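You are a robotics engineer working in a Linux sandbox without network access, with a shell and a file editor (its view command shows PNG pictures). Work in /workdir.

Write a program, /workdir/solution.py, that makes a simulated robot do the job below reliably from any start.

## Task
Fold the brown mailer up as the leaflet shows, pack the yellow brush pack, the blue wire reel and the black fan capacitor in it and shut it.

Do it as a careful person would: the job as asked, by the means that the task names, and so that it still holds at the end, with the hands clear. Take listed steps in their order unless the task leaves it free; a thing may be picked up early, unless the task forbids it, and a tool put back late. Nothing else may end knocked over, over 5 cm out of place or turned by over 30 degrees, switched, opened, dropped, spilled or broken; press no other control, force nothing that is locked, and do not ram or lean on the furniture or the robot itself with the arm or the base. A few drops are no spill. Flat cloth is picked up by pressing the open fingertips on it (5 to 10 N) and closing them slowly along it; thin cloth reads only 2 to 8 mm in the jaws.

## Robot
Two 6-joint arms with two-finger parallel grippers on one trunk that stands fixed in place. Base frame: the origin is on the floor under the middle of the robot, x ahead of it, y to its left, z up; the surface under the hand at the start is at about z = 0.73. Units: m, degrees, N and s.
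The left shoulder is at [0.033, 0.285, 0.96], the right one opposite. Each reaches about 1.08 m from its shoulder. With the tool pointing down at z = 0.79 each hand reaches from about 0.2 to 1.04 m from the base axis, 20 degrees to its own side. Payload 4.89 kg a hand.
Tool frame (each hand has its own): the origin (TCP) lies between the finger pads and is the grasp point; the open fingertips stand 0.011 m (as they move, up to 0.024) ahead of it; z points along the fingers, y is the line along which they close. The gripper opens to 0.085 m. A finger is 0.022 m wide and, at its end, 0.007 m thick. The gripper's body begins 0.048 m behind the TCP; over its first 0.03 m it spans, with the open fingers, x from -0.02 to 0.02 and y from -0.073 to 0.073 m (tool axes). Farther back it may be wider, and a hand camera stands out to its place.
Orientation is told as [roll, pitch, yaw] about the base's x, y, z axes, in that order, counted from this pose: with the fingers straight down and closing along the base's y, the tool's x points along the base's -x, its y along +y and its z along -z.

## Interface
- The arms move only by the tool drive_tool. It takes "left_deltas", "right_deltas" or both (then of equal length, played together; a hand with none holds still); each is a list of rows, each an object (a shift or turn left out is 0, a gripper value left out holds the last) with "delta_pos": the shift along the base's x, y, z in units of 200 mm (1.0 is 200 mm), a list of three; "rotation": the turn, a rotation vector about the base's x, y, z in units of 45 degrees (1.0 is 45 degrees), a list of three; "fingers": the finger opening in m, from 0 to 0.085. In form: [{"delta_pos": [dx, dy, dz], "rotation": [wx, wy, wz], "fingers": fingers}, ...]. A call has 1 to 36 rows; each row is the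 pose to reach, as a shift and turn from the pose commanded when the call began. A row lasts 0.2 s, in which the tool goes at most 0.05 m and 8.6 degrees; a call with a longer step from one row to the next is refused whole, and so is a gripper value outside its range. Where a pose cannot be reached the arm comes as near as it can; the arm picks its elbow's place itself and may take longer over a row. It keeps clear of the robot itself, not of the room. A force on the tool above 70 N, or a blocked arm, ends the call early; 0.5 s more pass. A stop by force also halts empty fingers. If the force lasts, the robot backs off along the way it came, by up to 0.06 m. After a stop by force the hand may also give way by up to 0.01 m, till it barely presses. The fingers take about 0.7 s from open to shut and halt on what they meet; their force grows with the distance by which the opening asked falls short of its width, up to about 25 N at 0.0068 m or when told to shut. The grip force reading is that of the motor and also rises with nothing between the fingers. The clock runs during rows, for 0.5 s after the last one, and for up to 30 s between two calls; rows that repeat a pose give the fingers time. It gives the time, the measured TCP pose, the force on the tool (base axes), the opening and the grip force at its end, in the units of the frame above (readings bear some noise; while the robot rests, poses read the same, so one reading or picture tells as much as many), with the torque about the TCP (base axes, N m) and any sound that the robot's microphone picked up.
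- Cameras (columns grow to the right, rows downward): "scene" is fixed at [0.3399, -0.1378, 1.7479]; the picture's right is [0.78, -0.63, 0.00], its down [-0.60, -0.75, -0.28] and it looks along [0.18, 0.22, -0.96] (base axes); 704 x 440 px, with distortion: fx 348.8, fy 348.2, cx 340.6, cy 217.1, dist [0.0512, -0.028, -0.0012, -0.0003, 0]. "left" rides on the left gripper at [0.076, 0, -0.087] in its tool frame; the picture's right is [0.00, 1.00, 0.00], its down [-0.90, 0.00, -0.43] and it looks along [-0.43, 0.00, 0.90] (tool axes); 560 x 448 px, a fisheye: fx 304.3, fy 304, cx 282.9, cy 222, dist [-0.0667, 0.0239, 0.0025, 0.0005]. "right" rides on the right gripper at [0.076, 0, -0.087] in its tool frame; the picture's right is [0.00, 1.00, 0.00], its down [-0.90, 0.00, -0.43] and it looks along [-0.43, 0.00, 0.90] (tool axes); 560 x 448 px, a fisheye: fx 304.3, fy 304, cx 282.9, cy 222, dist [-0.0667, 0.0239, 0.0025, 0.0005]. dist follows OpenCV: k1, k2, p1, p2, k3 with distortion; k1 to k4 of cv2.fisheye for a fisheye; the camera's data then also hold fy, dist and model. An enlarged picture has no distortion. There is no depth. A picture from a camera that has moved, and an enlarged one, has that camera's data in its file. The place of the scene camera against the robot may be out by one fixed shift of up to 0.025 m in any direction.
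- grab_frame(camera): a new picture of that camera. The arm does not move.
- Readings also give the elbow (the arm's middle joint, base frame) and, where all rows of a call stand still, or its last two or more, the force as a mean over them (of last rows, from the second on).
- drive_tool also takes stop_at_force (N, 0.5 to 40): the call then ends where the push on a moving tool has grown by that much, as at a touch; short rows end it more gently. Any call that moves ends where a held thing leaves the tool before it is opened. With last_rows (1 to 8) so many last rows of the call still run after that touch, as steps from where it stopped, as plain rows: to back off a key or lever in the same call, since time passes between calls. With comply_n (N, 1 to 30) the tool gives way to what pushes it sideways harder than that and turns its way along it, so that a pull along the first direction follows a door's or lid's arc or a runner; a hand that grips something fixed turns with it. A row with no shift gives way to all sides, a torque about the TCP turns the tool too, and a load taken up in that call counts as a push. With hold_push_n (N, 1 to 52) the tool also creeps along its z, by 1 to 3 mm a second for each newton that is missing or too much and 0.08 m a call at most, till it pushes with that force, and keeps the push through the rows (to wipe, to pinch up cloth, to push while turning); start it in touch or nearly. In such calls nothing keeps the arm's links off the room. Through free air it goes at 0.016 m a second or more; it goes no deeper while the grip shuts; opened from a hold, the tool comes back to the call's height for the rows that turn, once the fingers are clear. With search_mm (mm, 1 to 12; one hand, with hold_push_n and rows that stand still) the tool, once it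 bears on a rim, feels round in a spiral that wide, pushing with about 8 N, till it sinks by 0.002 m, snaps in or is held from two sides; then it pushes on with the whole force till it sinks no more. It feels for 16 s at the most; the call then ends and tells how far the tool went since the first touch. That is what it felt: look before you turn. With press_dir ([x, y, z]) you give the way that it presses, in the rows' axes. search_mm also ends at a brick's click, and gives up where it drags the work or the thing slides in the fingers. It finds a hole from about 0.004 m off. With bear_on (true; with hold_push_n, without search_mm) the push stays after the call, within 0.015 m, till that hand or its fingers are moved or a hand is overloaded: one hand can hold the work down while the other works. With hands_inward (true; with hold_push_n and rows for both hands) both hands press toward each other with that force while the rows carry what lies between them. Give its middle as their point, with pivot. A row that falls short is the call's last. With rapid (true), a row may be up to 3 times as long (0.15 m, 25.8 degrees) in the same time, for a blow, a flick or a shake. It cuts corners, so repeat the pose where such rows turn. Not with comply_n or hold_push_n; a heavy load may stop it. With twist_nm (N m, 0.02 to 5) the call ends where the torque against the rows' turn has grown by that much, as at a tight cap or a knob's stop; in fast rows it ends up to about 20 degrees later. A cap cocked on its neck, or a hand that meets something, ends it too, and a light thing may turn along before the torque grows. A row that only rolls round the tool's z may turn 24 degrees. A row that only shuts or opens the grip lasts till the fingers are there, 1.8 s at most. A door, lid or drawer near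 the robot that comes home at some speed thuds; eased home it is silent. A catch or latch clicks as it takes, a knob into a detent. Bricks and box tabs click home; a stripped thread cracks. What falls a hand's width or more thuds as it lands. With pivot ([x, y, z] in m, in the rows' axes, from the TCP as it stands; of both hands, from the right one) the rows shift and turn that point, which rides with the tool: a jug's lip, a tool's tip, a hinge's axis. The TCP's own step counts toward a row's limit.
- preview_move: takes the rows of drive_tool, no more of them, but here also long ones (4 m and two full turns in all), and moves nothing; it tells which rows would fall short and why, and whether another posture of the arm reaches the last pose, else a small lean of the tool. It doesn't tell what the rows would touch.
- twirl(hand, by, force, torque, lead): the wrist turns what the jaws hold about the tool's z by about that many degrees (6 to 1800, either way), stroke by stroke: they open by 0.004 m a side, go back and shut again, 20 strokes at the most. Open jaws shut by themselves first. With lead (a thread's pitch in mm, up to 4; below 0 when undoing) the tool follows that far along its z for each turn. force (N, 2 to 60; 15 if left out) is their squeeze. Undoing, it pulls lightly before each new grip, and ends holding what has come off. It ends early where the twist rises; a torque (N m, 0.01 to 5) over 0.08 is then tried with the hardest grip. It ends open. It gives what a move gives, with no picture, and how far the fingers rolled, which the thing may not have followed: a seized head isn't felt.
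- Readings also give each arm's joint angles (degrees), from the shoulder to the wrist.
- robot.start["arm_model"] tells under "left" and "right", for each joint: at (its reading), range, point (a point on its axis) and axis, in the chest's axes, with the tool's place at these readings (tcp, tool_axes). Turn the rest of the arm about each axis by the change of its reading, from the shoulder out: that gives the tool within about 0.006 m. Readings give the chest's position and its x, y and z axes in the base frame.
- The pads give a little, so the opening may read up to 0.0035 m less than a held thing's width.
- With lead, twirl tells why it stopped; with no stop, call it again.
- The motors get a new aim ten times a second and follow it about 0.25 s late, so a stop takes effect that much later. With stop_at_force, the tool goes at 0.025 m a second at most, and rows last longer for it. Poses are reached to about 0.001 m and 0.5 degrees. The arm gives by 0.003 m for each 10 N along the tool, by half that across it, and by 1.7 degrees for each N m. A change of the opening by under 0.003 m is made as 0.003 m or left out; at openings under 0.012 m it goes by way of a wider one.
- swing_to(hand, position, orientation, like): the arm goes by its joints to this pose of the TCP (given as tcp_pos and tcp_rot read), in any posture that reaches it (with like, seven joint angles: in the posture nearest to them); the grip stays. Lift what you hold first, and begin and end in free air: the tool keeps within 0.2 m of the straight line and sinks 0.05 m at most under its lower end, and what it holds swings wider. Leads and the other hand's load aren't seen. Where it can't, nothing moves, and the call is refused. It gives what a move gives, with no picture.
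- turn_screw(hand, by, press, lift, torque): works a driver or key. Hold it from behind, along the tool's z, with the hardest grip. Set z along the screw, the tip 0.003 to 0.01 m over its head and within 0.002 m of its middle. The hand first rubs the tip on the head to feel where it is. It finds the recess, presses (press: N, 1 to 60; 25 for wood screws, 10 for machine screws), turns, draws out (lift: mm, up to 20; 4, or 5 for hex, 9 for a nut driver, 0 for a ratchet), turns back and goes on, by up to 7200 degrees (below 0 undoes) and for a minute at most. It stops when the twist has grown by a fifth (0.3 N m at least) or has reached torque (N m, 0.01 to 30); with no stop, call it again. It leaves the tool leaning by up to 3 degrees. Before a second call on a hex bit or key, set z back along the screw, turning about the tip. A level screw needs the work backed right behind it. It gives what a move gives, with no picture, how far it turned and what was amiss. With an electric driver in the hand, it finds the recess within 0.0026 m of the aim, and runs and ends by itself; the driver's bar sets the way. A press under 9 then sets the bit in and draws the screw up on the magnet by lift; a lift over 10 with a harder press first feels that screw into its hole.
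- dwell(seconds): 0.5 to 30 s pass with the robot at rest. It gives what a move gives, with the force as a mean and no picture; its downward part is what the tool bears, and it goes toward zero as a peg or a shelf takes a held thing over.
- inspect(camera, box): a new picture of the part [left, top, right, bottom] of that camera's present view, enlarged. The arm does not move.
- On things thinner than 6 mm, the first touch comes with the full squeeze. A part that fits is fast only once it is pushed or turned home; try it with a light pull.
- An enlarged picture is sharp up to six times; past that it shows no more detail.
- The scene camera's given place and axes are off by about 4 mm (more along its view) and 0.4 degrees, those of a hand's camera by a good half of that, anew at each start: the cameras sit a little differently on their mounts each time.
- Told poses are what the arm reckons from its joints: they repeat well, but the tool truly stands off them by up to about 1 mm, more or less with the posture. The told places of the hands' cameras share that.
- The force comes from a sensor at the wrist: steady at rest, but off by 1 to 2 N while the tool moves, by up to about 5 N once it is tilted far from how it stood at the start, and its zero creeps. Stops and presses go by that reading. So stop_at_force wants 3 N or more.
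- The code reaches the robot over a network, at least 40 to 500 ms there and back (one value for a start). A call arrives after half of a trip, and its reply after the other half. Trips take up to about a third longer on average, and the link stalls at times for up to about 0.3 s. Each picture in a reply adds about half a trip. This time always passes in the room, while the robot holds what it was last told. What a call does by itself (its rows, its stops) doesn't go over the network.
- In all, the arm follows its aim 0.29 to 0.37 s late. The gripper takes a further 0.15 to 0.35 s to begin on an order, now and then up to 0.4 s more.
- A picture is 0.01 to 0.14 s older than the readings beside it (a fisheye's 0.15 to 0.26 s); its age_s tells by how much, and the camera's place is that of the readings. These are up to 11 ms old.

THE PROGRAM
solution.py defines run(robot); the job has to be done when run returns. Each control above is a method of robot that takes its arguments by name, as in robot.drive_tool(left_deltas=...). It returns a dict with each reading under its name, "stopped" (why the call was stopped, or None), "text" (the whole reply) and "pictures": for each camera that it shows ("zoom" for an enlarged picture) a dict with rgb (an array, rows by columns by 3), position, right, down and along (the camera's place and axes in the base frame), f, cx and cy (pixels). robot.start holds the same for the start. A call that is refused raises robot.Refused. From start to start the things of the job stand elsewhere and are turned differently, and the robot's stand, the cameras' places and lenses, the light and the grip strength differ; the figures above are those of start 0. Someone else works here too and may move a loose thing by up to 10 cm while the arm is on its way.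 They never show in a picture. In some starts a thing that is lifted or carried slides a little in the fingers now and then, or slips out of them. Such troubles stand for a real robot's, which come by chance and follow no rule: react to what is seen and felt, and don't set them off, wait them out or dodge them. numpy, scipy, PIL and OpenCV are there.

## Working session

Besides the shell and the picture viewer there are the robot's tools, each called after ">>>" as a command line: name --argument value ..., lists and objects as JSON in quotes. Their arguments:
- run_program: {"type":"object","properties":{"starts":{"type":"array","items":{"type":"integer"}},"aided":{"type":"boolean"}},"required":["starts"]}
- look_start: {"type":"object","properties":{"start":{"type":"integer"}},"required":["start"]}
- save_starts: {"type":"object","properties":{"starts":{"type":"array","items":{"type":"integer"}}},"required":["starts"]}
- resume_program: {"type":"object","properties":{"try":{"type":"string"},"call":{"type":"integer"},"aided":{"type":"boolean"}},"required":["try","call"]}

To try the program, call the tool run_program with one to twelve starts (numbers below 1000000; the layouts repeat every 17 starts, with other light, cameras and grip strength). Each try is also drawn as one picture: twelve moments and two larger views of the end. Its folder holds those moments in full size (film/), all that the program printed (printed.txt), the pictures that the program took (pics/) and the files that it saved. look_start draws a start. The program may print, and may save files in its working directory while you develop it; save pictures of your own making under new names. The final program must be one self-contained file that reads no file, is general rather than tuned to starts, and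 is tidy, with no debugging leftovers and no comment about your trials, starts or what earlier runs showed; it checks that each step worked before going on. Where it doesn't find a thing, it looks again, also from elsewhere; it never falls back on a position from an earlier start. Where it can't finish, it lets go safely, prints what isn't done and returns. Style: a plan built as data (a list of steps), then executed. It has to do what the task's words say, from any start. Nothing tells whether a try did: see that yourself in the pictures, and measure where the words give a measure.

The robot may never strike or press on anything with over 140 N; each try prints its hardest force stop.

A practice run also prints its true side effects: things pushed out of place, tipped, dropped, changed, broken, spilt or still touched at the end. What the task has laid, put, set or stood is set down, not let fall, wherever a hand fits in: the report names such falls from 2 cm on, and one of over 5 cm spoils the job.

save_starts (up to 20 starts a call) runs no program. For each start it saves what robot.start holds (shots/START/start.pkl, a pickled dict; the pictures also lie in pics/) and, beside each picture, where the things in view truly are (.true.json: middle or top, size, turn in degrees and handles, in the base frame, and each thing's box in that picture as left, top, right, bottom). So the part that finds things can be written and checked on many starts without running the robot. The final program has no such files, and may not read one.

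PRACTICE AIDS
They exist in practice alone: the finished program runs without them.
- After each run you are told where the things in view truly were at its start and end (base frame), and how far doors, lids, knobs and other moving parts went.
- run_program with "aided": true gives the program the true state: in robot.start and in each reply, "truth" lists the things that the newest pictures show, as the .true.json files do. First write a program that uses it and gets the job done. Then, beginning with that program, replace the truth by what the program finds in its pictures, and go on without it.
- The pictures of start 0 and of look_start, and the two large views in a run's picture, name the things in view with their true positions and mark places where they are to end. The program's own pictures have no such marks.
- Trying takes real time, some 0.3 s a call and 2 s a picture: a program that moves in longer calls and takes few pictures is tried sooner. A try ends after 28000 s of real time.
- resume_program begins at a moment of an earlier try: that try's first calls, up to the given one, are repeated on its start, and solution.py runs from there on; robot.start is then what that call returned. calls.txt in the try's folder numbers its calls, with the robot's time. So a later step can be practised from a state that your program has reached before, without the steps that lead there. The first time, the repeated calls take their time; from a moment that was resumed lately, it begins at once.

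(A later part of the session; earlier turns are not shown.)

```bash
cd /workdir && cat src/c_job.py
```

```text
# ---------------------------------------------------------------------------------------------
# The work of the hands. Poses are in the mailer's frame and written for its right side. Card
# springs back, so each fold is bent well past its final angle and held there for a moment.
# ---------------------------------------------------------------------------------------------

SET_TIME = 5.0              # seconds that a crease is held over-bent
FRONT_BEND = 150.0
BEHIND_EDGE = 81.0          # from the table's edge to the blank's middle while it is folded
CLOSING_RANGE = 500, 610    # the distances from the robot at which the arms best reach the lid
LOOKING = tool((125, -110, 375), 60, (23, -20))
ASIDE = tool((300, -50, 330))
SURVEY = [tool((300, -70, 380)), tool((150, 40, 330), 110, (12, 0)), LOOKING]
HAND_CORNERS = np.array([(x, s * y, z) for s in (-1, 1) for x, y, z in (
    (0, 50, 10), (0, 70, -30), (19, 73, -70), (-19, 73, -70), (-52, 16, -90), (40, 20, -120),
    (65, 18, -82), (80, 18, -100), (95, 18, -82), (95, 18, -118), (0, 40, -170), (40, 0, -170))], float)


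class Job:
    def __init__(self, robot):
        self.arms, self.eyes = Arms(robot), Eyes(robot)
        self.views, self.clicked = [], set()

    @property
    def frame(self):
        return self.eyes.frame

    def placed(self, poses, side):
        return [self.frame.place(mirrored(pose, side)) for pose in poses]

    def work(self, side, poses, **options):
        """Moves the hand that works on this side."""
        self.arms.play({side: self.placed(poses, side)}, **options)

    def assist(self, side, poses, **options):
        """Moves the other hand."""
        self.arms.play({-side: self.placed(poses, side)}, **options)

    def both(self, side, worker, helper, **options):
        self.arms.play({side: self.placed(worker, side), -side: self.placed(helper, side)}, **options)

    def here(self, hand, side=None):
        aim = self.arms.aim[hand]
        return mirrored(Pose(self.frame.from_base(aim.p), self.frame.R.T @ aim.R, aim.w), side or hand)

    # Looking ---------------------------------------------------------------------------------

    def view_from(self, pose, shift=(0, 0)):
        """Takes the hands to a pose and its mirror image; gives what their cameras see there."""
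        facing, paths = Frame(*self.frame.moved(*shift).origin, FACING), {}
        for hand in HAND:
            aim = self.arms.aim[hand]
            rise = max(0.0, self.frame.origin[2] + 150 - fingertips(aim)[2])
            paths[hand] = [shifted(aim, rise * UP)] + [facing.place(mirrored(pose, hand))] * 3
        self.arms.move(paths)
        return [self.eyes.view(name) for name in HAND.values()]

    def look(self, worked):
        """Finds the mailer anew; worked gives the likely angles of the creases that were just folded."""
        for pose in LOOKING, shifted(LOOKING, (20, 50, 60)), SURVEY[1]:
            self.views = self.view_from(pose)
            if self.eyes.follow(self.views, worked):
                return
        raise Trouble('the mailer is not to be seen')

    def let_go(self):
        """Puts down what is carried and frees the fingers; a hand that holds the mailer down goes last."""
        for hand in sorted(HAND, key=lambda hand: self.arms.force(hand)[2]):
            height = fingertips(self.arms.pose(hand))[2] - self.frame.origin[2]
            if self.arms.opening(hand) > self.arms.aim[hand].w + 1.5:
                if self.arms.carrying:
                    self.arms.carrying = False
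                    self.arms.lower(hand, height - 4)
                self.arms.grip(hand, min(85.0, self.arms.opening(hand) + 20))
            if height < 280:
                self.arms.move({hand: [shifted(self.arms.aim[hand], -90 * self.arms.aim[hand].R[:, 2])]}, step=15)
        self.arms.carrying = False

    # Getting ready ---------------------------------------------------------------------------

    def find_blank(self):
        shifts = (0, 0), (130, 0), (0, 150), (0, -150)
        if not any(self.eyes.find_blank(self.view_from(LOOKING, shift)) for shift in shifts):
            raise Trouble('the blank is not to be seen')

    def touch_blank(self, force):
        """Sets the shut fingers of both hands on the side flaps."""
        tips = tool((135, 0, 9), 90)
        self.both(RIGHT, [shifted(tips, 60 * UP)] + [tips] * 3, [mirrored(p, LEFT) for p in [shifted(tips, 60 * UP)] + [tips] * 3])
        for hand in HAND:
            self.arms.press(hand, force, 6)

    def survey(self):
        """Feels the table's height, trues the hand cameras on the blank, and finds the rest."""
        before = self.frame
        self.touch_blank(5)
        heights = [fingertips(self.arms.pose(hand))[2] - CARD for hand in HAND]
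        log(self, f'table {heights}')
        self.eyes.frame = Frame(*before.origin[:2], np.mean(heights), before.yaw)
        views = [view for pose in SURVEY for view in self.view_from(pose)]
        if not self.eyes.find_blank(views):
            raise Trouble('the blank is not to be seen')
        if np.ptp(heights) > 2.2 or np.linalg.norm(self.frame.origin - before.origin) > 25:
            raise Trouble('the blank did not lie under both hands')
        self.eyes.find_edge(views)
        for item in ITEMS:
            self.eyes.find_item(item, views)

    def way_to_edge(self):
        """The way, as rows of x, y and yaw, that best keeps the blank off the things to be packed."""
        start, t = vec(*self.frame.origin[:2], self.frame.yaw), np.linspace(0, 1, 13)[:, None]
        things = [spot.to_base(outline_of(item)) for item, spot in self.eyes.spots.items()]

        def crowding(x, y, yaw):
            room = min((blank_distance(Frame(x, y, 0, yaw).from_base(points)).min() for points in things), default=99)
            return max(0.0, 16 - room)

        def way(y, bend):
            shift = vec(self.eyes.edge(y) + BEHIND_EDGE, y, self.eyes.edge_yaw) - start
            return start + shift * (2 * t * (1 - t) * bend + t * t)

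        def cost(rows):
            return 2 * crowding(*rows[-1]) + np.mean([crowding(*row) for row in rows]) + 0.1 * abs(rows[-1, 1])

        y = min(range(-100, 101, 5), key=lambda y: cost(way(y, 0.5)))
        bends = itertools.product((0.5, 0.0, 1.0), repeat=3)
        return min((way(y, vec(*bend)) for bend in bends), key=cost)

    def bring_to_edge(self):
        """Slides the blank square to the table's edge, so that the front wall overhangs it."""
        for stroke in range(8):
            way = self.way_to_edge()
            way -= way[0]
            if np.all(np.abs(way[-1]) < (4, 8, 1.5)):
                return
            self.touch_blank(12)
            tips = {hand: self.here(hand, RIGHT) for hand in HAND}
            count = int(np.ceil(np.abs(way[-1] / (12, 12, 4)).max())) + 1
            creep = 1.2 if stroke == 0 else 1.5
            rows = [[creep * ramp(t, np.linspace(0, 1, len(way)), column) for column in way.T] for t in np.linspace(0, 1, count)]
            frames = [self.frame.moved(dx, dy, 0, turned) for dx, dy, turned in rows + rows[-1:]]
            self.arms.play({hand: [frame.place(tips[hand]) for frame in frames]
                            + [frames[-1].place(shifted(tips[hand], z * UP)) for z in (5, 15, 60)] for hand in HAND})
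            self.eyes.frame = self.frame.moved(*way[-1, :2], 0, way[-1, 2])
            self.look({})
            log(self, f'dragged {way[-1]}')
        raise Trouble('the blank would not slide to the edge')

    def overhang(self):
        """The v of the table's edge."""
        return self.eyes.edge(self.frame.origin[1]) - self.frame.origin[0]

    # Walls and ears --------------------------------------------------------------------------

    def raise_back_wall(self):
        """Tips the blank over the edge, slips a finger under the lid's end and swings it over."""
        edge = self.overhang()

        def on_front_wall(a, up=0.0):
            lever = 118 + edge
            return tool((-20, edge - lever * cos(a), CARD - lever * sin(a) + up), 0, (0, 0), 85, (-9.5, 0, 0))

        def under_lid(a, u=68, up=0.0):
            out = vec(0, sin(a), -cos(a))
            lean = ramp(a, [7, 50, 90, 130], [62, 55, 35, 25]), ramp(a, [20, 60, 90, 115], [0, 16, 12, 0])
            at = vec(u, 64 + 222 * cos(a), 1.5 + 222 * sin(a) + up) + 1.5 * out
            return touching(at, out, ramp(a, [7, 90], [-90, 0]), lean)

        self.both(RIGHT, [under_lid(7.5, 150, 70), under_lid(7.5, 150)], [on_front_wall(0, 60), on_front_wall(0, 5)])
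        self.assist(RIGHT, [on_front_wall(a, -1.2) for a in [*span(0, 20, 4), 20]])
        log(self, 'seesaw')
        self.work(RIGHT, [under_lid(7.5)], step=25)
        on_base = tool((-30, 5, 18), 0, (0, 0), 85)
        self.assist(RIGHT, [on_front_wall(a) for a in span(20, 0, 3)] + [on_front_wall(0, 25), shifted(on_base, 12 * UP)] + [on_base] * 3)
        self.arms.bear_down(LEFT, 25, 15)
        self.work(RIGHT, [under_lid(a) for a in [*span(7.5, 70, 6), 70, 70, *span(70, 18, 8)]])
        log(self, 'creased')
        on_flap = tool((-172, -8, 11), -90, (-25, 0), 85)
        self.assist(RIGHT, [shifted(self.here(LEFT, RIGHT), 30 * UP), shifted(on_flap, 25 * UP)] + [on_flap] * 3)
        self.arms.bear_down(LEFT, 22, 6)
        self.work(RIGHT, [under_lid(a) for a in span(18, 149, 7)])
        log(self, 'back wall over')
        self.arms.wait(SET_TIME)
        self.work(RIGHT, [under_lid(a) for a in span(149, 75, 8)] + [under_lid(75, 150), under_lid(75, 220, 60)])

    def raise_front_wall(self):
        """Reaches under the overhanging front wall and swings it over the base."""
        def under(a, r):
            w = ramp(a, [40, 110], [85, 30])
            at = vec(76, -64 - r * cos(a) - 1.5 * sin(a), 1.5 + r * sin(a) - 1.5 * cos(a))
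            return tool(at, 90, (0, -ramp(a, [50, 90], [35, 28])), w, (0, w / 2, 0))

        first = self.eyes.folds['front wall'] - 25
        if first < 0:
            first, way = -22, [tool((120, -80, 140), 90, (0, -15), 85), under(25, 105), under(-18, 92), under(-22, 64)]
        else:
            way = [shifted(under(first, 63), (0, -25, z)) for z in (120, 40, 0)]
        on_base = tool((-75, 26, 9), 0, (0, -5), 85)
        self.both(RIGHT, way, [tool((-90, -30, 150), 0, (0, -5), 85), tool((-75, 0, 80), 0, (0, -5), 85)] + [on_base] * 3)
        self.arms.bear_down(LEFT, 35, 6)
        self.work(RIGHT, [under(a, ramp(a, [20, 80], [63, 56])) for a in span(first, FRONT_BEND, 9)])
        log(self, 'front wall over')
        self.arms.wait(2 * SET_TIME)
        log(self, 'held')
        self.work(RIGHT, [under(a, 58) for a in span(FRONT_BEND, 75, 12)] + [shifted(under(75, 58), (u, 0, 90)) for u in (0, 90)])
        self.assist(RIGHT, [shifted(self.here(LEFT, RIGHT), by) for by in ((0, -20, 90), (-60, -30, 150))])

    def turn_ears(self, side):
        def back(a):
            along, out = vec(cos(a), -sin(a), 0), vec(sin(a), cos(a), 0)
            lean = ramp(a, [0, 70, 110, 150], [36, 38, 25, 5]), ramp(a, [0, 40, 100, 150], [32, 22, -17, -30])
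            return touching(vec(99.8, 66.5, ramp(a, [100, 150], [20, 15])) + 47 * along + 1.5 * out, out, 90, lean)

        def front(a):
            along, out = vec(cos(a), sin(a), 0), vec(sin(a), -cos(a), 0)
            lean = ramp(a, [0, 60, 110, 150], [0, 33, 30, 10]), ramp(a, [-35, 20, 110, 150], [-4, -10, 0, 14])
            return touching(vec(99.8, -65.5, ramp(a, [100, 150], [20, 15])) + 43 * along + 1.5 * out, out, 0, lean)

        other_ears_in = self.eyes.folds[f'{HAND[-side]} back ear'] > 45
        on_flap = tool((-152, -8, 9), -90, (0, 0), 85) if other_ears_in else tool((-150, -12, 9), 0, (0, 0), 85)
        self.both(side, [tool((250, -20, 140), 45, (15, 0)), shifted(back(-25), (70, -10, 40)), shifted(back(-25), (30, 0, 0)), back(-25)],
                  [shifted(on_flap, (-20, -10, 120))] + [on_flap] * 3)
        self.arms.bear_down(-side, 30, 6)
        self.work(side, [back(a) for a in span(-25, 156, 10)])
        log(self, 'back ear over')
        self.arms.wait(SET_TIME)
        self.work(side, [back(a) for a in span(156, 70, 12)]
                  + [tool((175, 10, 45), 60, (20, 5)), tool((195, -45, 35), 20), shifted(front(-40), (55, 0, 10))])
        self.work(side, [front(a) for a in span(-40, 156, 10)])
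        log(self, 'front ear over')
        self.arms.wait(SET_TIME)
        self.work(side, [front(a) for a in span(156, 100, 12)] + [shifted(front(100), (35, -5, 65))])

    def raise_outer_wall(self, side):
        """Tilts the blank by its front wall, slips a finger under the side flap and swings it up."""
        def pinching(tilt, w=0.0):
            pose, R, pivot = tool((-40, -64, 40), -90, (0, 0), w), turn([-tilt, 0, 0]), vec(0, 64, 0)
            return Pose(pivot + R @ (pose.p - pivot), R @ pose.R, w)

        def under(a):
            r = ramp(a, [8, 60], [128, 122])
            at = 103.3 + r * cos(a) + 1.5 * sin(a), ramp(a, [20, 80], [-40, -5]), 1.5 + r * sin(a)
            return one_finger(at, ramp(a, [15, 90], [50, 30]), ramp(a, [40, 80], [85, 55]))

        def check_pinch():
            if not 1.0 < self.arms.opening(-side) < 8:
                raise Trouble('the front wall is not in the fingers')

        self.both(side, [one_finger((275, -40, 130), 50), one_finger((275, -40, 17), 50)],
                  [shifted(pinching(0, 50), (0, -10, 90)), shifted(pinching(0, 50), (0, -5, 0))])
        self.assist(side, [pinching(0)] * 6)
        check_pinch()
        self.assist(side, [pinching(tilt) for tilt in span(0, 20, 4)])
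        log(self, 'tilted ' + where(self, -side))
        check_pinch()
        self.work(side, [under(7)], step=25)
        self.assist(side, [pinching(tilt) for tilt in [*span(20, 0, 4), 0, 0]])
        self.arms.press(-side, 12, 0)
        self.work(side, [under(a) for a in span(7, 97, 6)])
        log(self, 'outer wall up')
        self.work(side, [under(a) for a in span(90, 40, 8)] + [one_finger((250, -20, 90), 50), one_finger((260, -20, 160), 40)])
        self.assist(side, [pinching(0)] + [pinching(0, 40)] * 4 + [shifted(pinching(0, 40), 90 * UP)])

    def hold_back_wall(self, side):
        """The other hand draws the back wall upright by the top edge of its own side's ear."""
        def on_ear(d, up):
            at = vec(-100, 64 + 69.2 * sin(d) - 26 * cos(d), 1.5 + 69.2 * cos(d) + 26 * sin(d) + up)
            return touching(at, UP, -90, (0, -30))

        leaning = max(4.5, 90 - self.eyes.folds['back wall'])
        self.assist(side, [shifted(on_ear(leaning, 80), (0, -40, 0)), on_ear(leaning, 25)] + [on_ear(leaning, 4)] * 3)
        rest = self.arms.force(-side)
        sunk = self.arms.press(-side, 4.5, 4, rest, stiffness=2.0) - 4
        self.assist(side, [on_ear(d, -sunk - 1.5 * (leaning - d) / leaning) for d in span(leaning, 4.5, 4)])
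        self.arms.press(-side, 12, 0, rest)
        log(self, f'back wall held {leaning:.0f} {sunk:.1f}')

    def press_wall_top(self, side, force):
        on_top = tool((98.5, -10, 82))
        self.work(side, [shifted(on_top, 30 * UP)] * 2 + [on_top] * 3)
        rest = self.arms.force(side)
        self.arms.press(side, 8, 6, rest)
        self.arms.press(side, force, 0, rest)

    def seat_wall(self, side):
        """Holds the double wall together at its foot, and presses its top with the palm till the tabs click."""
        def astride(z, w):
            return tool((100, 0, z), 0, (0, -16), w)

        self.work(side, [one_finger((105.5, 0, z), ramp(z, [22, 39], [0, 15]), ramp(z, [22, 39], [32, 29])) for z in span(39, 22, 6)])
        self.work(side, [astride(18, w) for w in (24, 24, 18, 18, 12, 12, 12)])
        log(self, 'astride ' + where(self, side))
        if self.arms.opening(side) > 16:
            raise Trouble('the inner wall does not come down')
        rest = self.arms.force(side)
        for force, opening, gap in (12, 12, 7), (24, 12, 0), (34, 0, 0), (48, 0, 0):
            self.arms.grip(side, opening)
            self.arms.press(side, force, gap, rest)
            log(self, f'palm {force} ' + where(self, side))
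            if 'click' in self.arms.heard:
                self.clicked.add(side)
                break
        loose = 30 if side in self.clicked else 55
        self.work(side, [astride(14, loose)] * 5 + [astride(105, loose)])

    def way_to_stand_wall(self, side):
        """Pushes the outer wall up against the ears, with the inner wall lying over the box."""
        def upper_finger(at, w):
            return tool(at, 0, (48, 0), w, (0, w / 2, 0))

        def pushing(a, g):
            top = vec(103.3 + 74 * cos(a), 0, 1.5 + 74 * sin(a))
            at = top + 38 * vec(cos(a + g), 0, sin(a + g)) + 3 * vec(sin(a + g), 0, -cos(a + g))
            return upper_finger(at, ramp(a, [55, 75], [20, 58]))

        resting = self.eyes.folds[f'{HAND[side]} outer wall']
        if self.eyes.folds[f'{HAND[side]} inner wall'] < 18:
            below_end = upper_finger((119 + 154 * cos(resting), 0, 154 * sin(resting) - 28), 20)
            way = [shifted(below_end, (35, -10, 130)), shifted(below_end, (25, 0, 25)), below_end, below_end]
            way += [pushing(a, ramp(a, [45, 90], [15, 40])) for a in span(resting + 14, 90, 7)]
            return way + [pushing(90, g) for g in span(40, 85, 8)]
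        way = [one_finger((u, 0, z), 48, 80) for u, z in ((270, 150), (250, 32), (150, 26), (125, 36), (108, 40))]
        return way + [pushing(90, 85)] * 2

    def roll_inner_wall(self, side):
        """Stands the outer wall against the ears and rolls the inner wall down till it clicks."""
        def rolling(g):
            half = (180 - g) / 2
            return one_finger((104.8, 0, 40 - 4 * sin(half)), half, 72 * sin(half) + 9.6 * cos(half))

        way = self.way_to_stand_wall(side)
        self.work(side, way[:1])
        if -side in self.clicked:
            self.press_wall_top(-side, 20)
        else:
            self.hold_back_wall(side)
        self.arms.heard = ''
        self.work(side, way[1:], step=18)
        log(self, 'pushed')
        rest = self.arms.force(side)
        for first, last in (90, 120), (120, 150):
            self.work(side, [rolling(g) for g in [*span(first, last, 6), last]])
            log(self, 'rolled')
            if (self.arms.force(side) - rest)[2] > 18:
                self.work(side, [rolling(g) for g in span(last, 90, 10)])
                raise Trouble('the inner wall jams')
        self.seat_wall(side)
        self.assist(side, [shifted(self.here(-side, side), (0, -20, 60)), tool((-230, -40, 220))])
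        if side in self.clicked:
            self.press_wall_top(side, 28)
            log(self, 'seated ' + where(self, side))
            self.work(side, [shifted(self.here(side), 30 * UP)])

    def check_tabs(self, side):
        if side not in self.clicked:
            raise Trouble('the tabs did not click into their slots')

    def slide_back(self):
        """Takes the box by its left wall and slides it away from the table's edge."""
        x = self.frame.origin[0]
        goal = self.frame.moved(max(0.0, np.clip(x + 40, *CLOSING_RANGE) - x), turned=FACING - self.frame.yaw)
        astride = tool((100, 0, 52), 0, (0, -8), 10)._replace(w=36)
        self.work(LEFT, [shifted(astride, 60 * UP), astride])
        if not 6 < self.arms.grip(LEFT, 0) < 14:
            raise Trouble('the side wall is not in the fingers')
        self.arms.play({LEFT: [goal.place(self.here(LEFT, RIGHT))] * 2}, step=12, swing=2)
        self.eyes.frame = goal
        self.arms.grip(LEFT, 30)

    # Packing ---------------------------------------------------------------------------------

    @staticmethod
    def holding(item, u, v, z, w):
        """The hand round an item whose foot is at u, v, z; it leans away from the open lid."""
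        return tool((u, v + 1, z + 4.5), 0, (0, -12), item.width)._replace(w=w)

    def grasp_frame(self, item):
        """Of the ways to take an item, one that keeps the hand off the box and the wrist easy."""
        spot = self.eyes.spots[item]
        turns = FACING + np.arange(0, 360, 30) if item.round else spot.yaw + vec(0, 180)

        def merit(frame):
            pose = frame.place(self.holding(item, 0, 0, 0, 0))
            points = self.frame.from_base(pose.p + HAND_CORNERS @ pose.R.T)
            room = min(np.linalg.norm(points - np.clip(points, low, high), axis=1).min() for low, high in BOX_BOUNDS)
            return min(room, 25) - 0.08 * abs(frame.yaw - FACING) - 100 * (abs(frame.yaw - FACING) > 150)

        return max((Frame(*spot.origin, nearest_turn(yaw)) for yaw in turns), key=merit)

    def seek(self, item, views):
        """Finds an item in these views, or else from other places."""
        elsewhere = [(pose, shift) for shift in ((0, 0), (60, 180), (60, -180)) for pose in SURVEY]
        while not self.eyes.find_item(item, views):
            if not elsewhere:
                raise Trouble(f'the {item.name} is not to be seen')
            views = self.view_from(*elsewhere.pop(0))

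    def pick(self, item):
        """Takes an item off the table; gives the hand that holds it."""
        wide = min(85.0, item.width + 30)
        self.seek(item, self.views)
        for _ in range(4):
            grasp = self.grasp_frame(item)
            side = RIGHT if self.frame.from_base(grasp.origin)[0] > 0 else LEFT
            hover = grasp.place(self.holding(item, 0, 0, 100, 0))
            rise = max(0.0, self.arms.aim[side].p[2] - hover.p[2] - 60)
            self.arms.play({side: [shifted(hover, rise * UP)] + [hover] * 3, -side: self.placed([ASIDE], -side)})
            self.seek(item, [self.eyes.view(HAND[side])])
            last, grasp = grasp, self.grasp_frame(item)
            if max(np.linalg.norm(grasp.origin - last.origin), np.linalg.norm(self.arms.aim[side].p - hover.p), abs(grasp.yaw - last.yaw)) < 32:
                break
        else:
            raise Trouble(f'the place of the {item.name} is unclear')
        self.arms.play({side: [grasp.place(self.holding(item, 0, 0, z, wide)) for z in [100] * 3 + [item.height + 4] * 3]})
        if self.arms.lower(side, item.height + 4) > 4:
            raise Trouble(f'the fingers came down on the {item.name}')
        if abs(self.arms.grip(side, 0) - item.width) > 5:
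            raise Trouble(f'the {item.name} is not in the fingers')
        log(self, 'gripped ' + where(self, side))
        return side

    def pack(self, item):
        """Sets an item on the floor of the box, and pushes it aside to make room for the next."""
        side = self.pick(item)
        u, v = item.set_down
        self.arms.carrying = True
        lifted = shifted(self.here(side, RIGHT), 100 * UP)
        wide_of_lid = side * max(290.0, abs(lifted.p[0]))
        way = [lifted, shifted(lifted, (wide_of_lid - lifted.p[0], 0, 0)), self.holding(item, wide_of_lid, -10, 100, 0)]
        way += [self.holding(item, u, v, 100, 0)] + [self.holding(item, u, v, 30, 0)] * 3
        self.arms.play({side: self.placed(way, RIGHT)}, step=30)
        if abs(self.arms.opening(side) - item.width) > 8:
            raise Trouble(f'the {item.name} slipped out of the fingers')
        left = self.arms.lower(side, 29)
        log(self, f'set down {left:.1f} ' + where(self, side))
        self.arms.carrying = False
        self.arms.grip(side, item.width + 8)
        way = [self.holding(item, u, v, 32, item.width + 8)]
        if item.push:
            def beside(pushed, z):
                return tool((u + np.sign(item.push) * (pushed - item.width / 2 - 14.5), v, z), 0, (0, -12))
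            way += [beside(0, 38)] * 4 + [beside(-4, 38), beside(-4, 22), beside(-4, 7.5)]
            way += [beside(pushed, 7.5) for pushed in span(0, abs(item.push), 6)]
            way += [beside(abs(item.push), 7.5), beside(abs(item.push) - 4, 9), beside(abs(item.push) - 4, 38)]
        self.arms.play({side: self.placed(way + [shifted(way[-1], (0, -10, 90))], RIGHT)}, step=15)

    def check_packed(self, item):
        self.seek(item, self.views)
        outline = self.frame.from_base(self.eyes.spots[item].to_base(outline_of(item)))
        if np.any(np.abs(outline[:, :2]) > (105, 72)):
            raise Trouble(f'the {item.name} is not in the box')

    # The lid ---------------------------------------------------------------------------------

    def hold_side_wall(self, side):
        """One fingertip on the top of this side's wall, clear of where the lid comes down."""
        on_top = tool((101.5, -6, 76), 0, (42, 0), 85, (0, 42.5, 0))
        self.work(side, [shifted(on_top, (50, -25, 80)), shifted(on_top, (5, 0, 15))] + [shifted(on_top, 4 * UP)] * 3)
        self.arms.bear_down(side, 36, 4)

    def leave_side_wall(self, side):
        self.work(side, [shifted(self.here(side), by) for by in ((0, 0, 14), (20, 0, 30), (60, -25, 80))])

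    def fold_wing(self, side):
        def behind(a):
            along, out = vec(cos(a), -sin(a), 0), vec(sin(a), cos(a), 0)
            lid_gives = ramp(a, [-30, 0, 40, 90, 130, 160], [0, 0, -12, -4, 10, 17])
            lean = ramp(a, [0, 45, 90, 130, 160], [55, 55, 45, 30, 15]), ramp(a, [0, 45, 90, 130, 160], [12, 0, -15, -32, -38])
            return touching(vec(92.2, 64 + lid_gives, 142) + 51 * along + 1.5 * out, out, 0, lean)

        self.work(side, [shifted(behind(-25), (70, -90, 60))])
        self.hold_side_wall(-side)
        self.work(side, [shifted(behind(-25), (40, 0, 0))] + [behind(a) for a in span(-25, 152, 10)])
        log(self, 'wing over')
        self.arms.wait(SET_TIME)
        self.work(side, [behind(a) for a in span(152, 75, 12)] + [shifted(behind(75), (50, -40, 30))])
        self.leave_side_wall(-side)

    def nearer_side(self):
        return LEFT if self.frame.origin[1] > 0 else RIGHT

    def fold_tuck(self):
        def pinching(a, w=0.0, out=0.0):
            hinge = vec(0, ramp(a, [0, 60], [64, 94]), ramp(a, [0, 30, 60], [198.5, 198, 195.5]))
            return tool(hinge + (34 + out) * vec(0, -sin(a), cos(a)), 90, (0, -a), w)

        side = self.nearer_side()
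        self.work(side, [tool((150, -20, 350), 70, (15, 0), 70)])
        self.hold_side_wall(-side)
        self.work(side, [pinching(0, 70, 60), pinching(0, 70)] + [pinching(0, w) for w in (50, 30, 10, 0, 0, 0)])
        self.work(side, [pinching(a) for a in span(0, 80, 7)])
        log(self, 'tuck over')
        self.work(side, [pinching(a) for a in span(80, 44, 8)] + [pinching(44, 50)] * 4 + [pinching(44, 50, 60)])
        self.leave_side_wall(-side)

    def shut_lid(self):
        """Carries lid and tuck down between the fingers till the tuck is in, then presses it home."""
        def on_lid(a, r, face=1.5):
            return vec(0, 64, 74.6) + r * vec(0, -cos(a), sin(a)) + face * vec(0, sin(a), cos(a))

        def on_tuck(a, t, r):
            return on_lid(a, 124.3, 0) + r * vec(0, -cos(a - t), sin(a - t)) + 1.5 * vec(0, sin(a - t), cos(a - t))

        def pushing(t):
            w = ramp(t, [55, 80], [80, 56])
            return tool(on_tuck(ramp(t, [45, 70, 90], [upright, 80, 78]), t, 44), 90, (0, 18), w, (0, w / 2, 0))

        def cradling(a):
            t = ramp(a, [55, 78], [112, 90])
            back, front = on_lid(a, ramp(t, [90, 110], [97, 82.3])), on_tuck(a, t, ramp(t, [90, 110], [44, 40]))
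            lean = np.degrees(np.arctan2(front[2] - back[2], back[1] - front[1]))
            return tool((back + front) / 2, 90, (0, lean), np.linalg.norm(back - front))

        def pressing(a, w=85.0, lean=12.0):
            return tool(on_lid(a, 82.3), 90, (0, lean), w, (0, -w / 2, 0))

        side = self.nearer_side()
        upright = 180 - self.eyes.folds['back wall'] - self.eyes.folds['lid']
        self.work(side, [shifted(pushing(35), (70, -50, 80))])
        self.hold_side_wall(-side)
        self.work(side, [shifted(pushing(35), 30 * UP)] + [pushing(t) for t in [*span(35, 90, 5), 90]])
        self.work(side, [cradling(a) for a in [*span(78, 50, 4), 50, 50, *span(47, 24, 3)]])
        log(self, 'entered')
        entered = cradling(24)
        lean = np.degrees(np.arcsin(-entered.R[1, 2]))
        self.work(side, [pressing(24, ramp(k, [0, 1], [entered.w, 85]), ramp(k, [0, 1], [lean, 12])) for k in span(0, 1, 0.125)])
        self.work(side, [pressing(a) for a in span(24, -1, 3)])
        log(self, 'down')
        self.arms.wait(SET_TIME + 3)
        self.work(side, [shifted(pressing(0), z * UP) for z in (5, 10, 20, 40, 100)])
        self.leave_side_wall(-side)
```

```bash
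cd /workdir && cat src/b_model.py src/d_plan.py src/dev.py; ls ex; cat ex/v1.py ex/s1.py; cat /tmp/ed.py
```

```text
# ---------------------------------------------------------------------------------------------
# The mailer and the things to be packed
# ---------------------------------------------------------------------------------------------

CARD = 3.0
Panel = namedtuple('Panel', 'parent crease hinge axis outline')
Item = namedtuple('Item', 'name colour width length height round set_down push')
PACK = Item('yellow brush pack', 'yellow', 40.0, 70.0, 16.0, False, (-26, 8), -36)
REEL = Item('blue wire reel', 'blue', 52.0, 52.0, 17.0, True, (27, -17), 29)
CAPACITOR = Item('black fan capacitor', 'black', 38.0, 46.0, 17.0, False, (3, 21), 0)
ITEMS = PACK, REEL, CAPACITOR
BOX_BOUNDS = (vec(-105, -66, 0), vec(105, 66, 77)), (vec(-157, 52, 77), vec(157, 78, 270))


def rectangle(u0, u1, v0, v1):
    return [(u0, v0), (u1, v0), (u1, v1), (u0, v1)]


def cut_blank():
    """The panels as they lie flat; a positive turn about a hinge's axis folds the panel inward."""
    notch = [(11 * cos(a), -137.1 + 11 * sin(a)) for a in range(0, 181, 45)]
    ear = [(100.8, 135.2), (135, 132.6), (160.2, 119), (160.2, 71), (156.5, 67.4), (100.8, 67.4)]
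    wing = [(93.3, 140), (104, 142), (114, 146), (126, 155), (140, 169), (156.3, 192), (156.3, 233), (93.3, 255)]
    tuck = [(87.8, 261.4), (87.8, 308), (85, 318.5), (77.3, 326.2), (66.8, 329)]
    inner = [(183, 61.7), (254.5, 58.6), (254.5, 46), (257.7, 46), (257.7, 22), (254.5, 22)]
    panels = {}

    def add(name, parent, hinge, axis, outline, flip=(1, 1), crease=None):
        flat = np.column_stack([np.array(outline, float) * flip, np.full(len(outline), CARD / 2)])
        panels[name] = Panel(parent, crease or name, vec(*hinge, CARD / 2), vec(*axis, 0), flat)

    add('base', None, (0, 0), (0, 0), rectangle(-103.3, 103.3, -64, 64))
    add('front wall', 'base', (0, -64), (-1, 0), [(-100.8, -137.1), (-100.8, -64), (100.8, -64), (100.8, -137.1)] + notch)
    add('back wall', 'base', (0, 64), (1, 0), rectangle(-100.8, 100.8, 64, 137.1))
    add('lid', 'back wall', (0, 137.1), (1, 0), rectangle(-93.3, 93.3, 137.1, 261.4))
    add('tuck', 'lid', (0, 261.4), (1, 0), tuck + [(-u, v) for u, v in reversed(tuck)])
    for s, side in HAND.items():
        add(f'{side} front ear', 'front wall', (s * 99.8, 0), (0, -s), ear, (s, -1))
        add(f'{side} back ear', 'back wall', (s * 99.8, 0), (0, -s), ear, (s, 1))
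        add(f'{side} wing', 'lid', (s * 92.2, 0), (0, -s), wing, (s, 1))
        add(f'{side} outer wall', 'base', (s * 103.3, 0), (0, -s), rectangle(103.3, 176.4, -65.5, 65.5), (s, 1))
        add(f'{side} wall top', f'{side} outer wall', (s * 176.4, 0), (0, -s), rectangle(176.4, 183, -61.7, 61.7), (s, 1),
            crease=f'{side} inner wall')
        add(f'{side} inner wall', f'{side} wall top', (s * 183, 0), (0, -s), inner + [(u, -v) for u, v in reversed(inner)], (s, 1))
    return panels


PANELS = cut_blank()
CREASES = [name for name, panel in PANELS.items() if panel.parent and panel.crease == name]
PANEL_BOUNDS = [np.array([f(panel.outline[:, :2], axis=0) for panel in PANELS.values()]) for f in (np.min, np.max)]
CHART_CORNER = vec(-262, -142)


def chart_blank():
    """A map of the flat blank, a cell to the mm: the number of the panel there, or -1."""
    chart = np.full((476, 525), -1, np.int32)
    for number, panel in enumerate(PANELS.values()):
        cv2.fillPoly(chart, [np.int32(16 * (panel.outline[:, :2] - CHART_CORNER))], number, shift=4)
    return chart


def dot_rims():
    """Points along all panels' rims: the panel's number, the point, the way out of the panel."""
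    dots = []
    for number, panel in enumerate(PANELS.values()):
        corners, following = panel.outline, np.roll(panel.outline, -1, axis=0)
        sense = np.sign(np.cross(corners, following)[:, 2].sum())
        for a, b in zip(corners, following):
            count = int(np.linalg.norm(b - a) / 5.5)
            dots += [(number, a + (b - a) * (k + 0.5) / count, sense * np.cross(unit(b - a), UP)) for k in range(count)]
    return [np.array(column) for column in zip(*dots)]


def dot_faces():
    """Points spread over all panels: the panel's number, the point."""
    v, u = np.mgrid[6:CHART.shape[0]:13, 5:CHART.shape[1]:13].reshape(2, -1)
    points = np.column_stack([np.column_stack([u, v]) + CHART_CORNER, np.full(len(u), CARD / 2)])
    return CHART[v, u][CHART[v, u] >= 0], points[CHART[v, u] >= 0]


CHART = chart_blank()
RIM_PANEL, RIM_POINT, RIM_OUT = dot_rims()
FACE_PANEL, FACE_POINT = dot_faces()


class Mailer:
    """The mailer in the room: its frame, and the angles that its creases are folded to."""

    def __init__(self, frame, folds):
        self.frame, self.folds = frame, folds
        places = {None: (frame.R, frame.origin)}
        hinges = turn([panel.axis * folds.get(panel.crease, 0.0) for panel in PANELS.values()])
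        for (name, panel), R in zip(PANELS.items(), hinges):
            parent_R, parent_t = places[panel.parent]
            places[name] = parent_R @ R, parent_t + parent_R @ (panel.hinge - R @ panel.hinge)
        self.R, self.t = (np.array([places[name][k] for name in PANELS]) for k in (0, 1))

    def place(self, panels, points):
        """Where points of the flat blank are, given the numbers of their panels."""
        return np.einsum('nij,nj->ni', self.R[panels], points) + self.t[panels]

    def hit(self, eye, rays):
        """For each ray, the number of the first panel that it meets, or -1."""
        eyes, ways = np.einsum('pi,pij->pj', eye - self.t, self.R), rays @ self.R
        depth = (CARD / 2 - eyes[:, 2:]) / (ways[..., 2] + 1e-9)
        cells = eyes[:, None, :2] + depth[..., None] * ways[..., :2] - CHART_CORNER + 0.5
        u, v = np.moveaxis(np.clip(cells, 0, vec(*CHART.shape[::-1]) - 1).astype(int), -1, 0)
        depth[(CHART[v, u] != np.arange(len(PANELS))[:, None]) | (depth <= 0)] = np.inf
        return np.where(np.isinf(depth.min(axis=0)), -1, depth.argmin(axis=0))


def blank_distance(points):
    """How far points of the mailer's frame lie from the flat blank, or a little less."""
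    points = np.asarray(points)[:, None, :2]
    return np.linalg.norm(points - np.clip(points, *PANEL_BOUNDS), axis=2).min(axis=1)


def outline_of(item, margin=0.0):
    """Points round an item's top face in its own frame, a margin outside of its rim."""
    ways = np.array([(cos(a), sin(a)) for a in range(0, 360, 10)])
    if not item.round:
        ways /= np.abs(ways).max(axis=1, keepdims=True)
    return np.column_stack([ways * (vec(item.width, item.length) / 2 + margin), np.full(len(ways), item.height)])


# ---------------------------------------------------------------------------------------------
# The plan: each step, the angles that its panels have to rest at afterwards, and a further check
# ---------------------------------------------------------------------------------------------

Step = namedtuple('Step', 'title action arguments folds check', defaults=((), {}, None))
Rest = namedtuple('Rest', 'usual least')


def sided(title, action, order, folds, check=None):
    return [Step(title.format(HAND[side]), action, (side,),
                 {f'{HAND[side]} {panel}': rest for panel, rest in folds.items()}, check) for side in order]


PLAN = [
    Step('find the blank', Job.find_blank),
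    Step('survey the table', Job.survey),
    Step("slide the blank to the table's edge", Job.bring_to_edge),
    Step('raise the back wall', Job.raise_back_wall, folds={'back wall': Rest(76, 58)}),
    Step('raise the front wall', Job.raise_front_wall, folds={'front wall': Rest(86, 66)}),
    *sided('turn in the {} ears', Job.turn_ears, (RIGHT, LEFT), {'front ear': Rest(90, 72), 'back ear': Rest(90, 72)}),
    *sided('raise the {} outer wall', Job.raise_outer_wall, (LEFT, RIGHT), {'outer wall': Rest(41, 26)}),
    *sided('roll down the {} inner wall', Job.roll_inner_wall, (RIGHT, LEFT),
           {'outer wall': Rest(90, 80), 'inner wall': Rest(90, 78)}, Job.check_tabs),
    Step("slide the box back from the table's edge", Job.slide_back),
    *[Step(f'pack the {item.name}', Job.pack, (item,), check=Job.check_packed) for item in ITEMS],
    *sided('fold the {} wing', Job.fold_wing, (RIGHT, LEFT), {'wing': Rest(89, 78)}),
    Step('fold the tuck', Job.fold_tuck, folds={'tuck': Rest(49, 30)}),
    Step('shut the lid', Job.shut_lid, folds={'lid': Rest(90, 84), 'tuck': Rest(90, 75)}),
]


def verify(job, step):
    job.look({crease: rest.usual for crease, rest in step.folds.items()})
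    log(job, step.title.upper())
    for crease, rest in step.folds.items():
        if job.eyes.folds[crease] < rest.least:
            raise Trouble(f'the {crease} rests at {job.eyes.folds[crease]:.0f} degrees')
    if step.check:
        step.check(job, *step.arguments)


def carry_out(job, step, attempts=4):
    """Does a step, and again if it has not worked; gives whether it has in the end."""
    def goes_well(action, *arguments):
        try:
            action(job, *arguments)
            return True
        except (Trouble, job.arms.robot.Refused) as trouble:
            print(f'{step.title}: {trouble}')
            log(job, 'TROUBLE')
            return False

    for _ in range(attempts):
        ran = goes_well(step.action, *step.arguments)
        if not ran:
            goes_well(Job.let_go)
        if goes_well(verify, step) and (ran or step.folds):
            return True
    return False


def run(robot):
    job = Job(robot)
    log(job, 'job')
    for number, step in enumerate(PLAN):
        if not carry_out(job, step):
            print('Not done: ' + '; '.join(step.title for step in PLAN[number:]))
            return
    print('Done.')

np.set_printoptions(precision=1, suppress=True, linewidth=200)
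SH={'front wall':'F','back wall':'B','lid':'lid','tuck':'tuck','left front ear':'lfe','right front ear':'rfe','left back ear':'lbe','right back ear':'rbe','left outer wall':'lo','left wall top':'lt','left inner wall':'li','right outer wall':'ro','right wall top':'rt','right inner wall':'ri','left wing':'lw','right wing':'rw'}
TRUE_NAME={n:'brown mailer '+n.replace('wing','lid wing').replace('tuck','tuck flap') for n in PANELS}
DEV={'last':{},'heard':0,'looks':[],'truth':[]}
_print=print
def print(*a,**k):
    if 'Mock' in globals(): return _print(*a)
    with open('log.txt','a') as f: _print(*a,file=f)
    if isinstance(a[0],str) and re.match(r'Done|Not done|[a-z][^#]*: ',a[0]): _print(*a)
class Tap:
    """keeps the newest truth and all texts"""
    def __init__(s,r): s.r=r; s.start=r.start; s.Refused=r.Refused; s.text=''; s.truth={}; s.ever={}; s.n=0; s.clock=0; s.prev=None
    def __getattr__(s,k):
        f=getattr(s.r,k)
        def g(**a):
            o=f(**a); s.text+=o['text']+'\n'; s.n+=1; s.clock=o.get('clock',s.clock)
            if k!='grab_frame' or s.prev!='grab_frame': s.truth={}
            s.prev=k
            s.truth.update({t['name']:t for t in o.get('truth') or []}); s.ever.update(s.truth)
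            if k=='grab_frame' and type(s.r).__name__!='Mock':
                p=dict(o['pictures'][a['camera']]); p['png']=cv2.imencode('.png',p.pop('rgb'))[1]
                DEV['looks'].append({'camera':a['camera'],'picture':p,'truth':o.get('truth'),'call':s.n,'clock':s.clock,'tcp':{}})
            return o
        return g
def errors(E,t):
    m=t.get('brown mailer'); e={}
    if m: e['x'],e['y']=E.frame.origin[:2]-1000*np.array(m['centre'][:2]); e['yaw']=(E.frame.yaw-m['yaw']+180)%360-180
    for c in CREASES:
        if TRUE_NAME[c] in t:
            v=t[TRUE_NAME[c]]['now']
            if 'inner' in c:
                k=TRUE_NAME[c].replace('inner wall','wall top')
                if k not in t: continue
                v=(v+t[k]['now'])/2
            e[SH[c]]=E.folds[c]-v
    return e
def log(job,tag='',*more):
    if isinstance(job,Eyes):
        if tag=='item':
            it,found=more; t=getattr(job.robot,'truth',{}).get(it.name) or getattr(job.robot,'ever',{}).get(it.name); s=''
            if t and found: s=f"err {(job.spots[it].origin-1000*np.array(t['centre']))[:2]} {0 if it.round else (job.spots[it].yaw-t['yaw']+90)%180-90:.0f}"
            print(f"      ~{it.colour} {s}",' '.join(f'{a:.2f}@{f.origin[0]:.0f},{f.origin[1]:.0f}' for a,f in found),flush=True)
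            if DEV['looks']: DEV['looks'][-1].setdefault('items',[]).append(it.name)
        else: DEV['seen']=' '.join(f'{x:.2f}' if isinstance(x,float) else str(x) for x in more)
        return
    arms=job.arms
    if tag=='job':
        arms.robot=job.eyes.robot=Tap(arms.robot); return
    tap=arms.robot; t=tap.truth; m=t.get('brown mailer',{})
    now={v:round(t[TRUE_NAME[k]]['now']) for k,v in SH.items() if TRUE_NAME[k] in t}
    s=' '.join(f'{k}={v}' for k,v in now.items() if abs(v-DEV['last'].get(k,0))>1); DEV['last'].update({k:v for k,v in now.items() if abs(v-DEV['last'].get(k,0))>1})
    F=' '.join(f"{'LR'[h>0]}{np.round(job.frame.R.T@arms.force(h)).astype(int)}" for h in HAND if np.linalg.norm(arms.force(h))>2.5).replace('  ',' ').replace('[ ','[')
    e=[f"{'LR'[h>0]}err{job.frame.R.T@(arms.pose(h).p-arms.aim[h].p)}" for h in HAND if np.linalg.norm(arms.pose(h).p-arms.aim[h].p)>2+0.5*np.linalg.norm(arms.force(h))]
    pos=f"{' '.join(str(int(round(x*1000))) for x in m['centre'][:2])} {m.get('yaw'):.0f}" if m else ''
    it=''
    if tag.startswith(('PACK','SHUT')) and m:
        f=Frame(m['centre'][0]*1000,m['centre'][1]*1000,729.4,m['yaw']); it='; '.join(f"{i.name.split()[-1]} {f.from_base(1000*np.array(t[i.name]['centre'])).round()} {t[i.name]['yaw']-m['yaw']:.0f} t{t[i.name]['tilt']}" for i in ITEMS if i.name in t)
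    print(f"{arms.reply['clock']:.0f} #{tap.n} {tag}: {s} | {pos} {F} {it}",*e,flush=True)
    if 'seen' in DEV:
        print('      ~',DEV.pop('seen'),' '.join(f'{k}{v:+.1f}' for k,v in errors(job.eyes,t).items() if abs(v)>(1.4 if k in ('x','y','yaw') else 3.5)) if t else f"{job.frame.origin[:2]} {job.frame.yaw:.1f} "+' '.join(f'{SH[c]}{v:.0f}' for c,v in job.eyes.folds.items() if abs(v)>2))
        if DEV['looks']: DEV['looks'][-1]['state']=state_of(job)
    extra={l.strip()[:150] for l in tap.text.replace('clock:','\nclock:').split('\n') if l.strip() and not l.startswith(('left_','right_','clock','chest','right joints','left joints','picture','left:','right:'))}
    extra={re.sub(r'; the commanded.*','',x) for x in extra}
    if extra: print('    !',' / '.join(extra)[:400])
    tap.text=''
    if type(tap.r).__name__=='Mock': print('      ',tap.r.report()); tap.r.snap(); tap.r.marks.append((tag,len(tap.r.poses)))
    if tag.isupper() and DEV['looks']:
        import pickle; DEV['looks'][-1]['tag']=tag
        pickle.dump(DEV['looks'],open('looks.pkl','wb'))
def where(J,h):
    p=J.arms.pose(h); return f'tip{J.frame.from_base(fingertips(p))} w{p.w:.1f}'
def state_of(job):
    E=job.eyes; fr=lambda f:(*f.origin,f.yaw)
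    return dict(frame=fr(E.frame),folds=dict(E.folds),spots={i.name:fr(f) for i,f in E.spots.items()},clicked=set(job.clicked),**{k:getattr(E,k,None) for k in('mounts','card','edge_x','edge_slope','edge_yaw')})
def restore(robot,run,call):
    import pickle; L=[l for l in pickle.load(open(f'/workdir/runs/{run}/looks.pkl','rb')) if 'state' in l and l['call']<=call]; s=dict(L[-1]['state'])
    job=Job(robot); log(job,'job'); E=job.eyes; job.clicked=s.pop('clicked'); E.frame=Frame(*s.pop('frame')); sp=s.pop('spots'); E.spots={i:Frame(*sp[i.name]) for i in ITEMS if i.name in sp}
    vars(E).update(s); return job
def go_on(job,first,last=None):
    T=[s.title for s in PLAN]; a=[i for i,t in enumerate(T) if t.startswith(first)][0]; b=[i for i,t in enumerate(T) if t.startswith(last)][0] if last else len(T)
    for step in PLAN[a:b+1]:
        if not carry_out(job,step,DEV.get('attempts',4)): print('Not done: '+step.title); return False
    print('Done.'); return True
e1.py
e10.py
e11.py
e2.py
e3.py
e4.py
e5.py
e6.py
e7.py
e8.py
e9.py
s1.py
v1.py
_survey=Job.raise_front_wall
def _rf(job):
    global FRONT_BEND
    FRONT_BEND=149 if job.frame.origin[0]>460 and job.frame.origin[0]<560 else 154
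    _survey(job)
PLAN[4]=PLAN[4]._replace(action=_rf)
_co=carry_out
def carry_out(job,step): return _co(job,step,2)
def ang(job,tag):
    t=job.arms.robot.truth; s=''
    if 'brown mailer' in t:
        m=t['brown mailer']; f=Frame(m['centre'][0]*1000,m['centre'][1]*1000,729.4,m['yaw'])
        for k,sg in (('front',-1),('back',1)):
            for h in ('left','right'):
                n=f'brown mailer {h} {k} ear'
                if n in t:
                    c=f.from_base(1000*np.array(t[n]['centre'])); s+=f" {k[0].upper()}~{np.degrees(np.arctan2(c[2]-1.5,sg*c[1]-64))-39.6:.0f}"; break
    log(job,tag+' '+where(job,job.side)+s)
def seat(self,side):
    self.side=side
    def astride(z,w,th=16): return tool((100,0,z),0,(0,-th),w)
    self.work(side,[one_finger((105.5,0,z),ramp(z,[22,39],[0,15]),ramp(z,[22,39],[32,29])) for z in span(39,22,6)])
    ang(self,'down')
    self.work(side,[astride(18,w) for w in (24,24,18,18,12,12,12)])
    ang(self,'narrow')
    rest=self.arms.force(side)
    for f,gap in ((6,6),(14,0),(22,0),(30,0),(38,0)):
        self.arms.press(side,f,gap,rest); ang(self,f'press {f}')
    self.arms.grip(side,0); ang(self,'shut')
    for f in (44,52):
        if 'click' in self.arms.heard: break
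        self.arms.press(side,f,0,rest); ang(self,f'press {f}')
    self.work(side,[astride(20,30)]*4); ang(self,'open')
def roll(self,side,seat):
    def rolling(g):
        half = (180 - g) / 2
        return one_finger((104.8, 0, 40 - 4 * sin(half)), half, 72 * sin(half) + 9.6 * cos(half))
    way = self.way_to_stand_wall(side); self.work(side, way[:1])
    if -side in self.clicked: self.press_wall_top(-side, 20)
    else: self.hold_back_wall(side)
    self.arms.heard = ''
    self.work(side, way[1:], step=18); log(self,'pushed')
    self.work(side,[rolling(g) for g in [*span(90,150,6),150]]); log(self,'rolled')
    seat(self,side)
def run(robot):
    job=restore(robot,'032_start105',133); roll(job,RIGHT,seat)
def sub(path,a,b):
    s=open(path).read(); assert s.count(a)==1,(path,a[:60],s.count(a)); open(path,'w').write(s.replace(a,b))
def between(path,a,b,new):
    s=open(path).read(); i=s.index(a); j=s.index(b,i); open(path,'w').write(s[:i]+new+s[j:])
A,M,S,J,P=('/workdir/src/'+n+'.py' for n in ('a_motion','b_model','b_sight','c_job','d_plan'))
```

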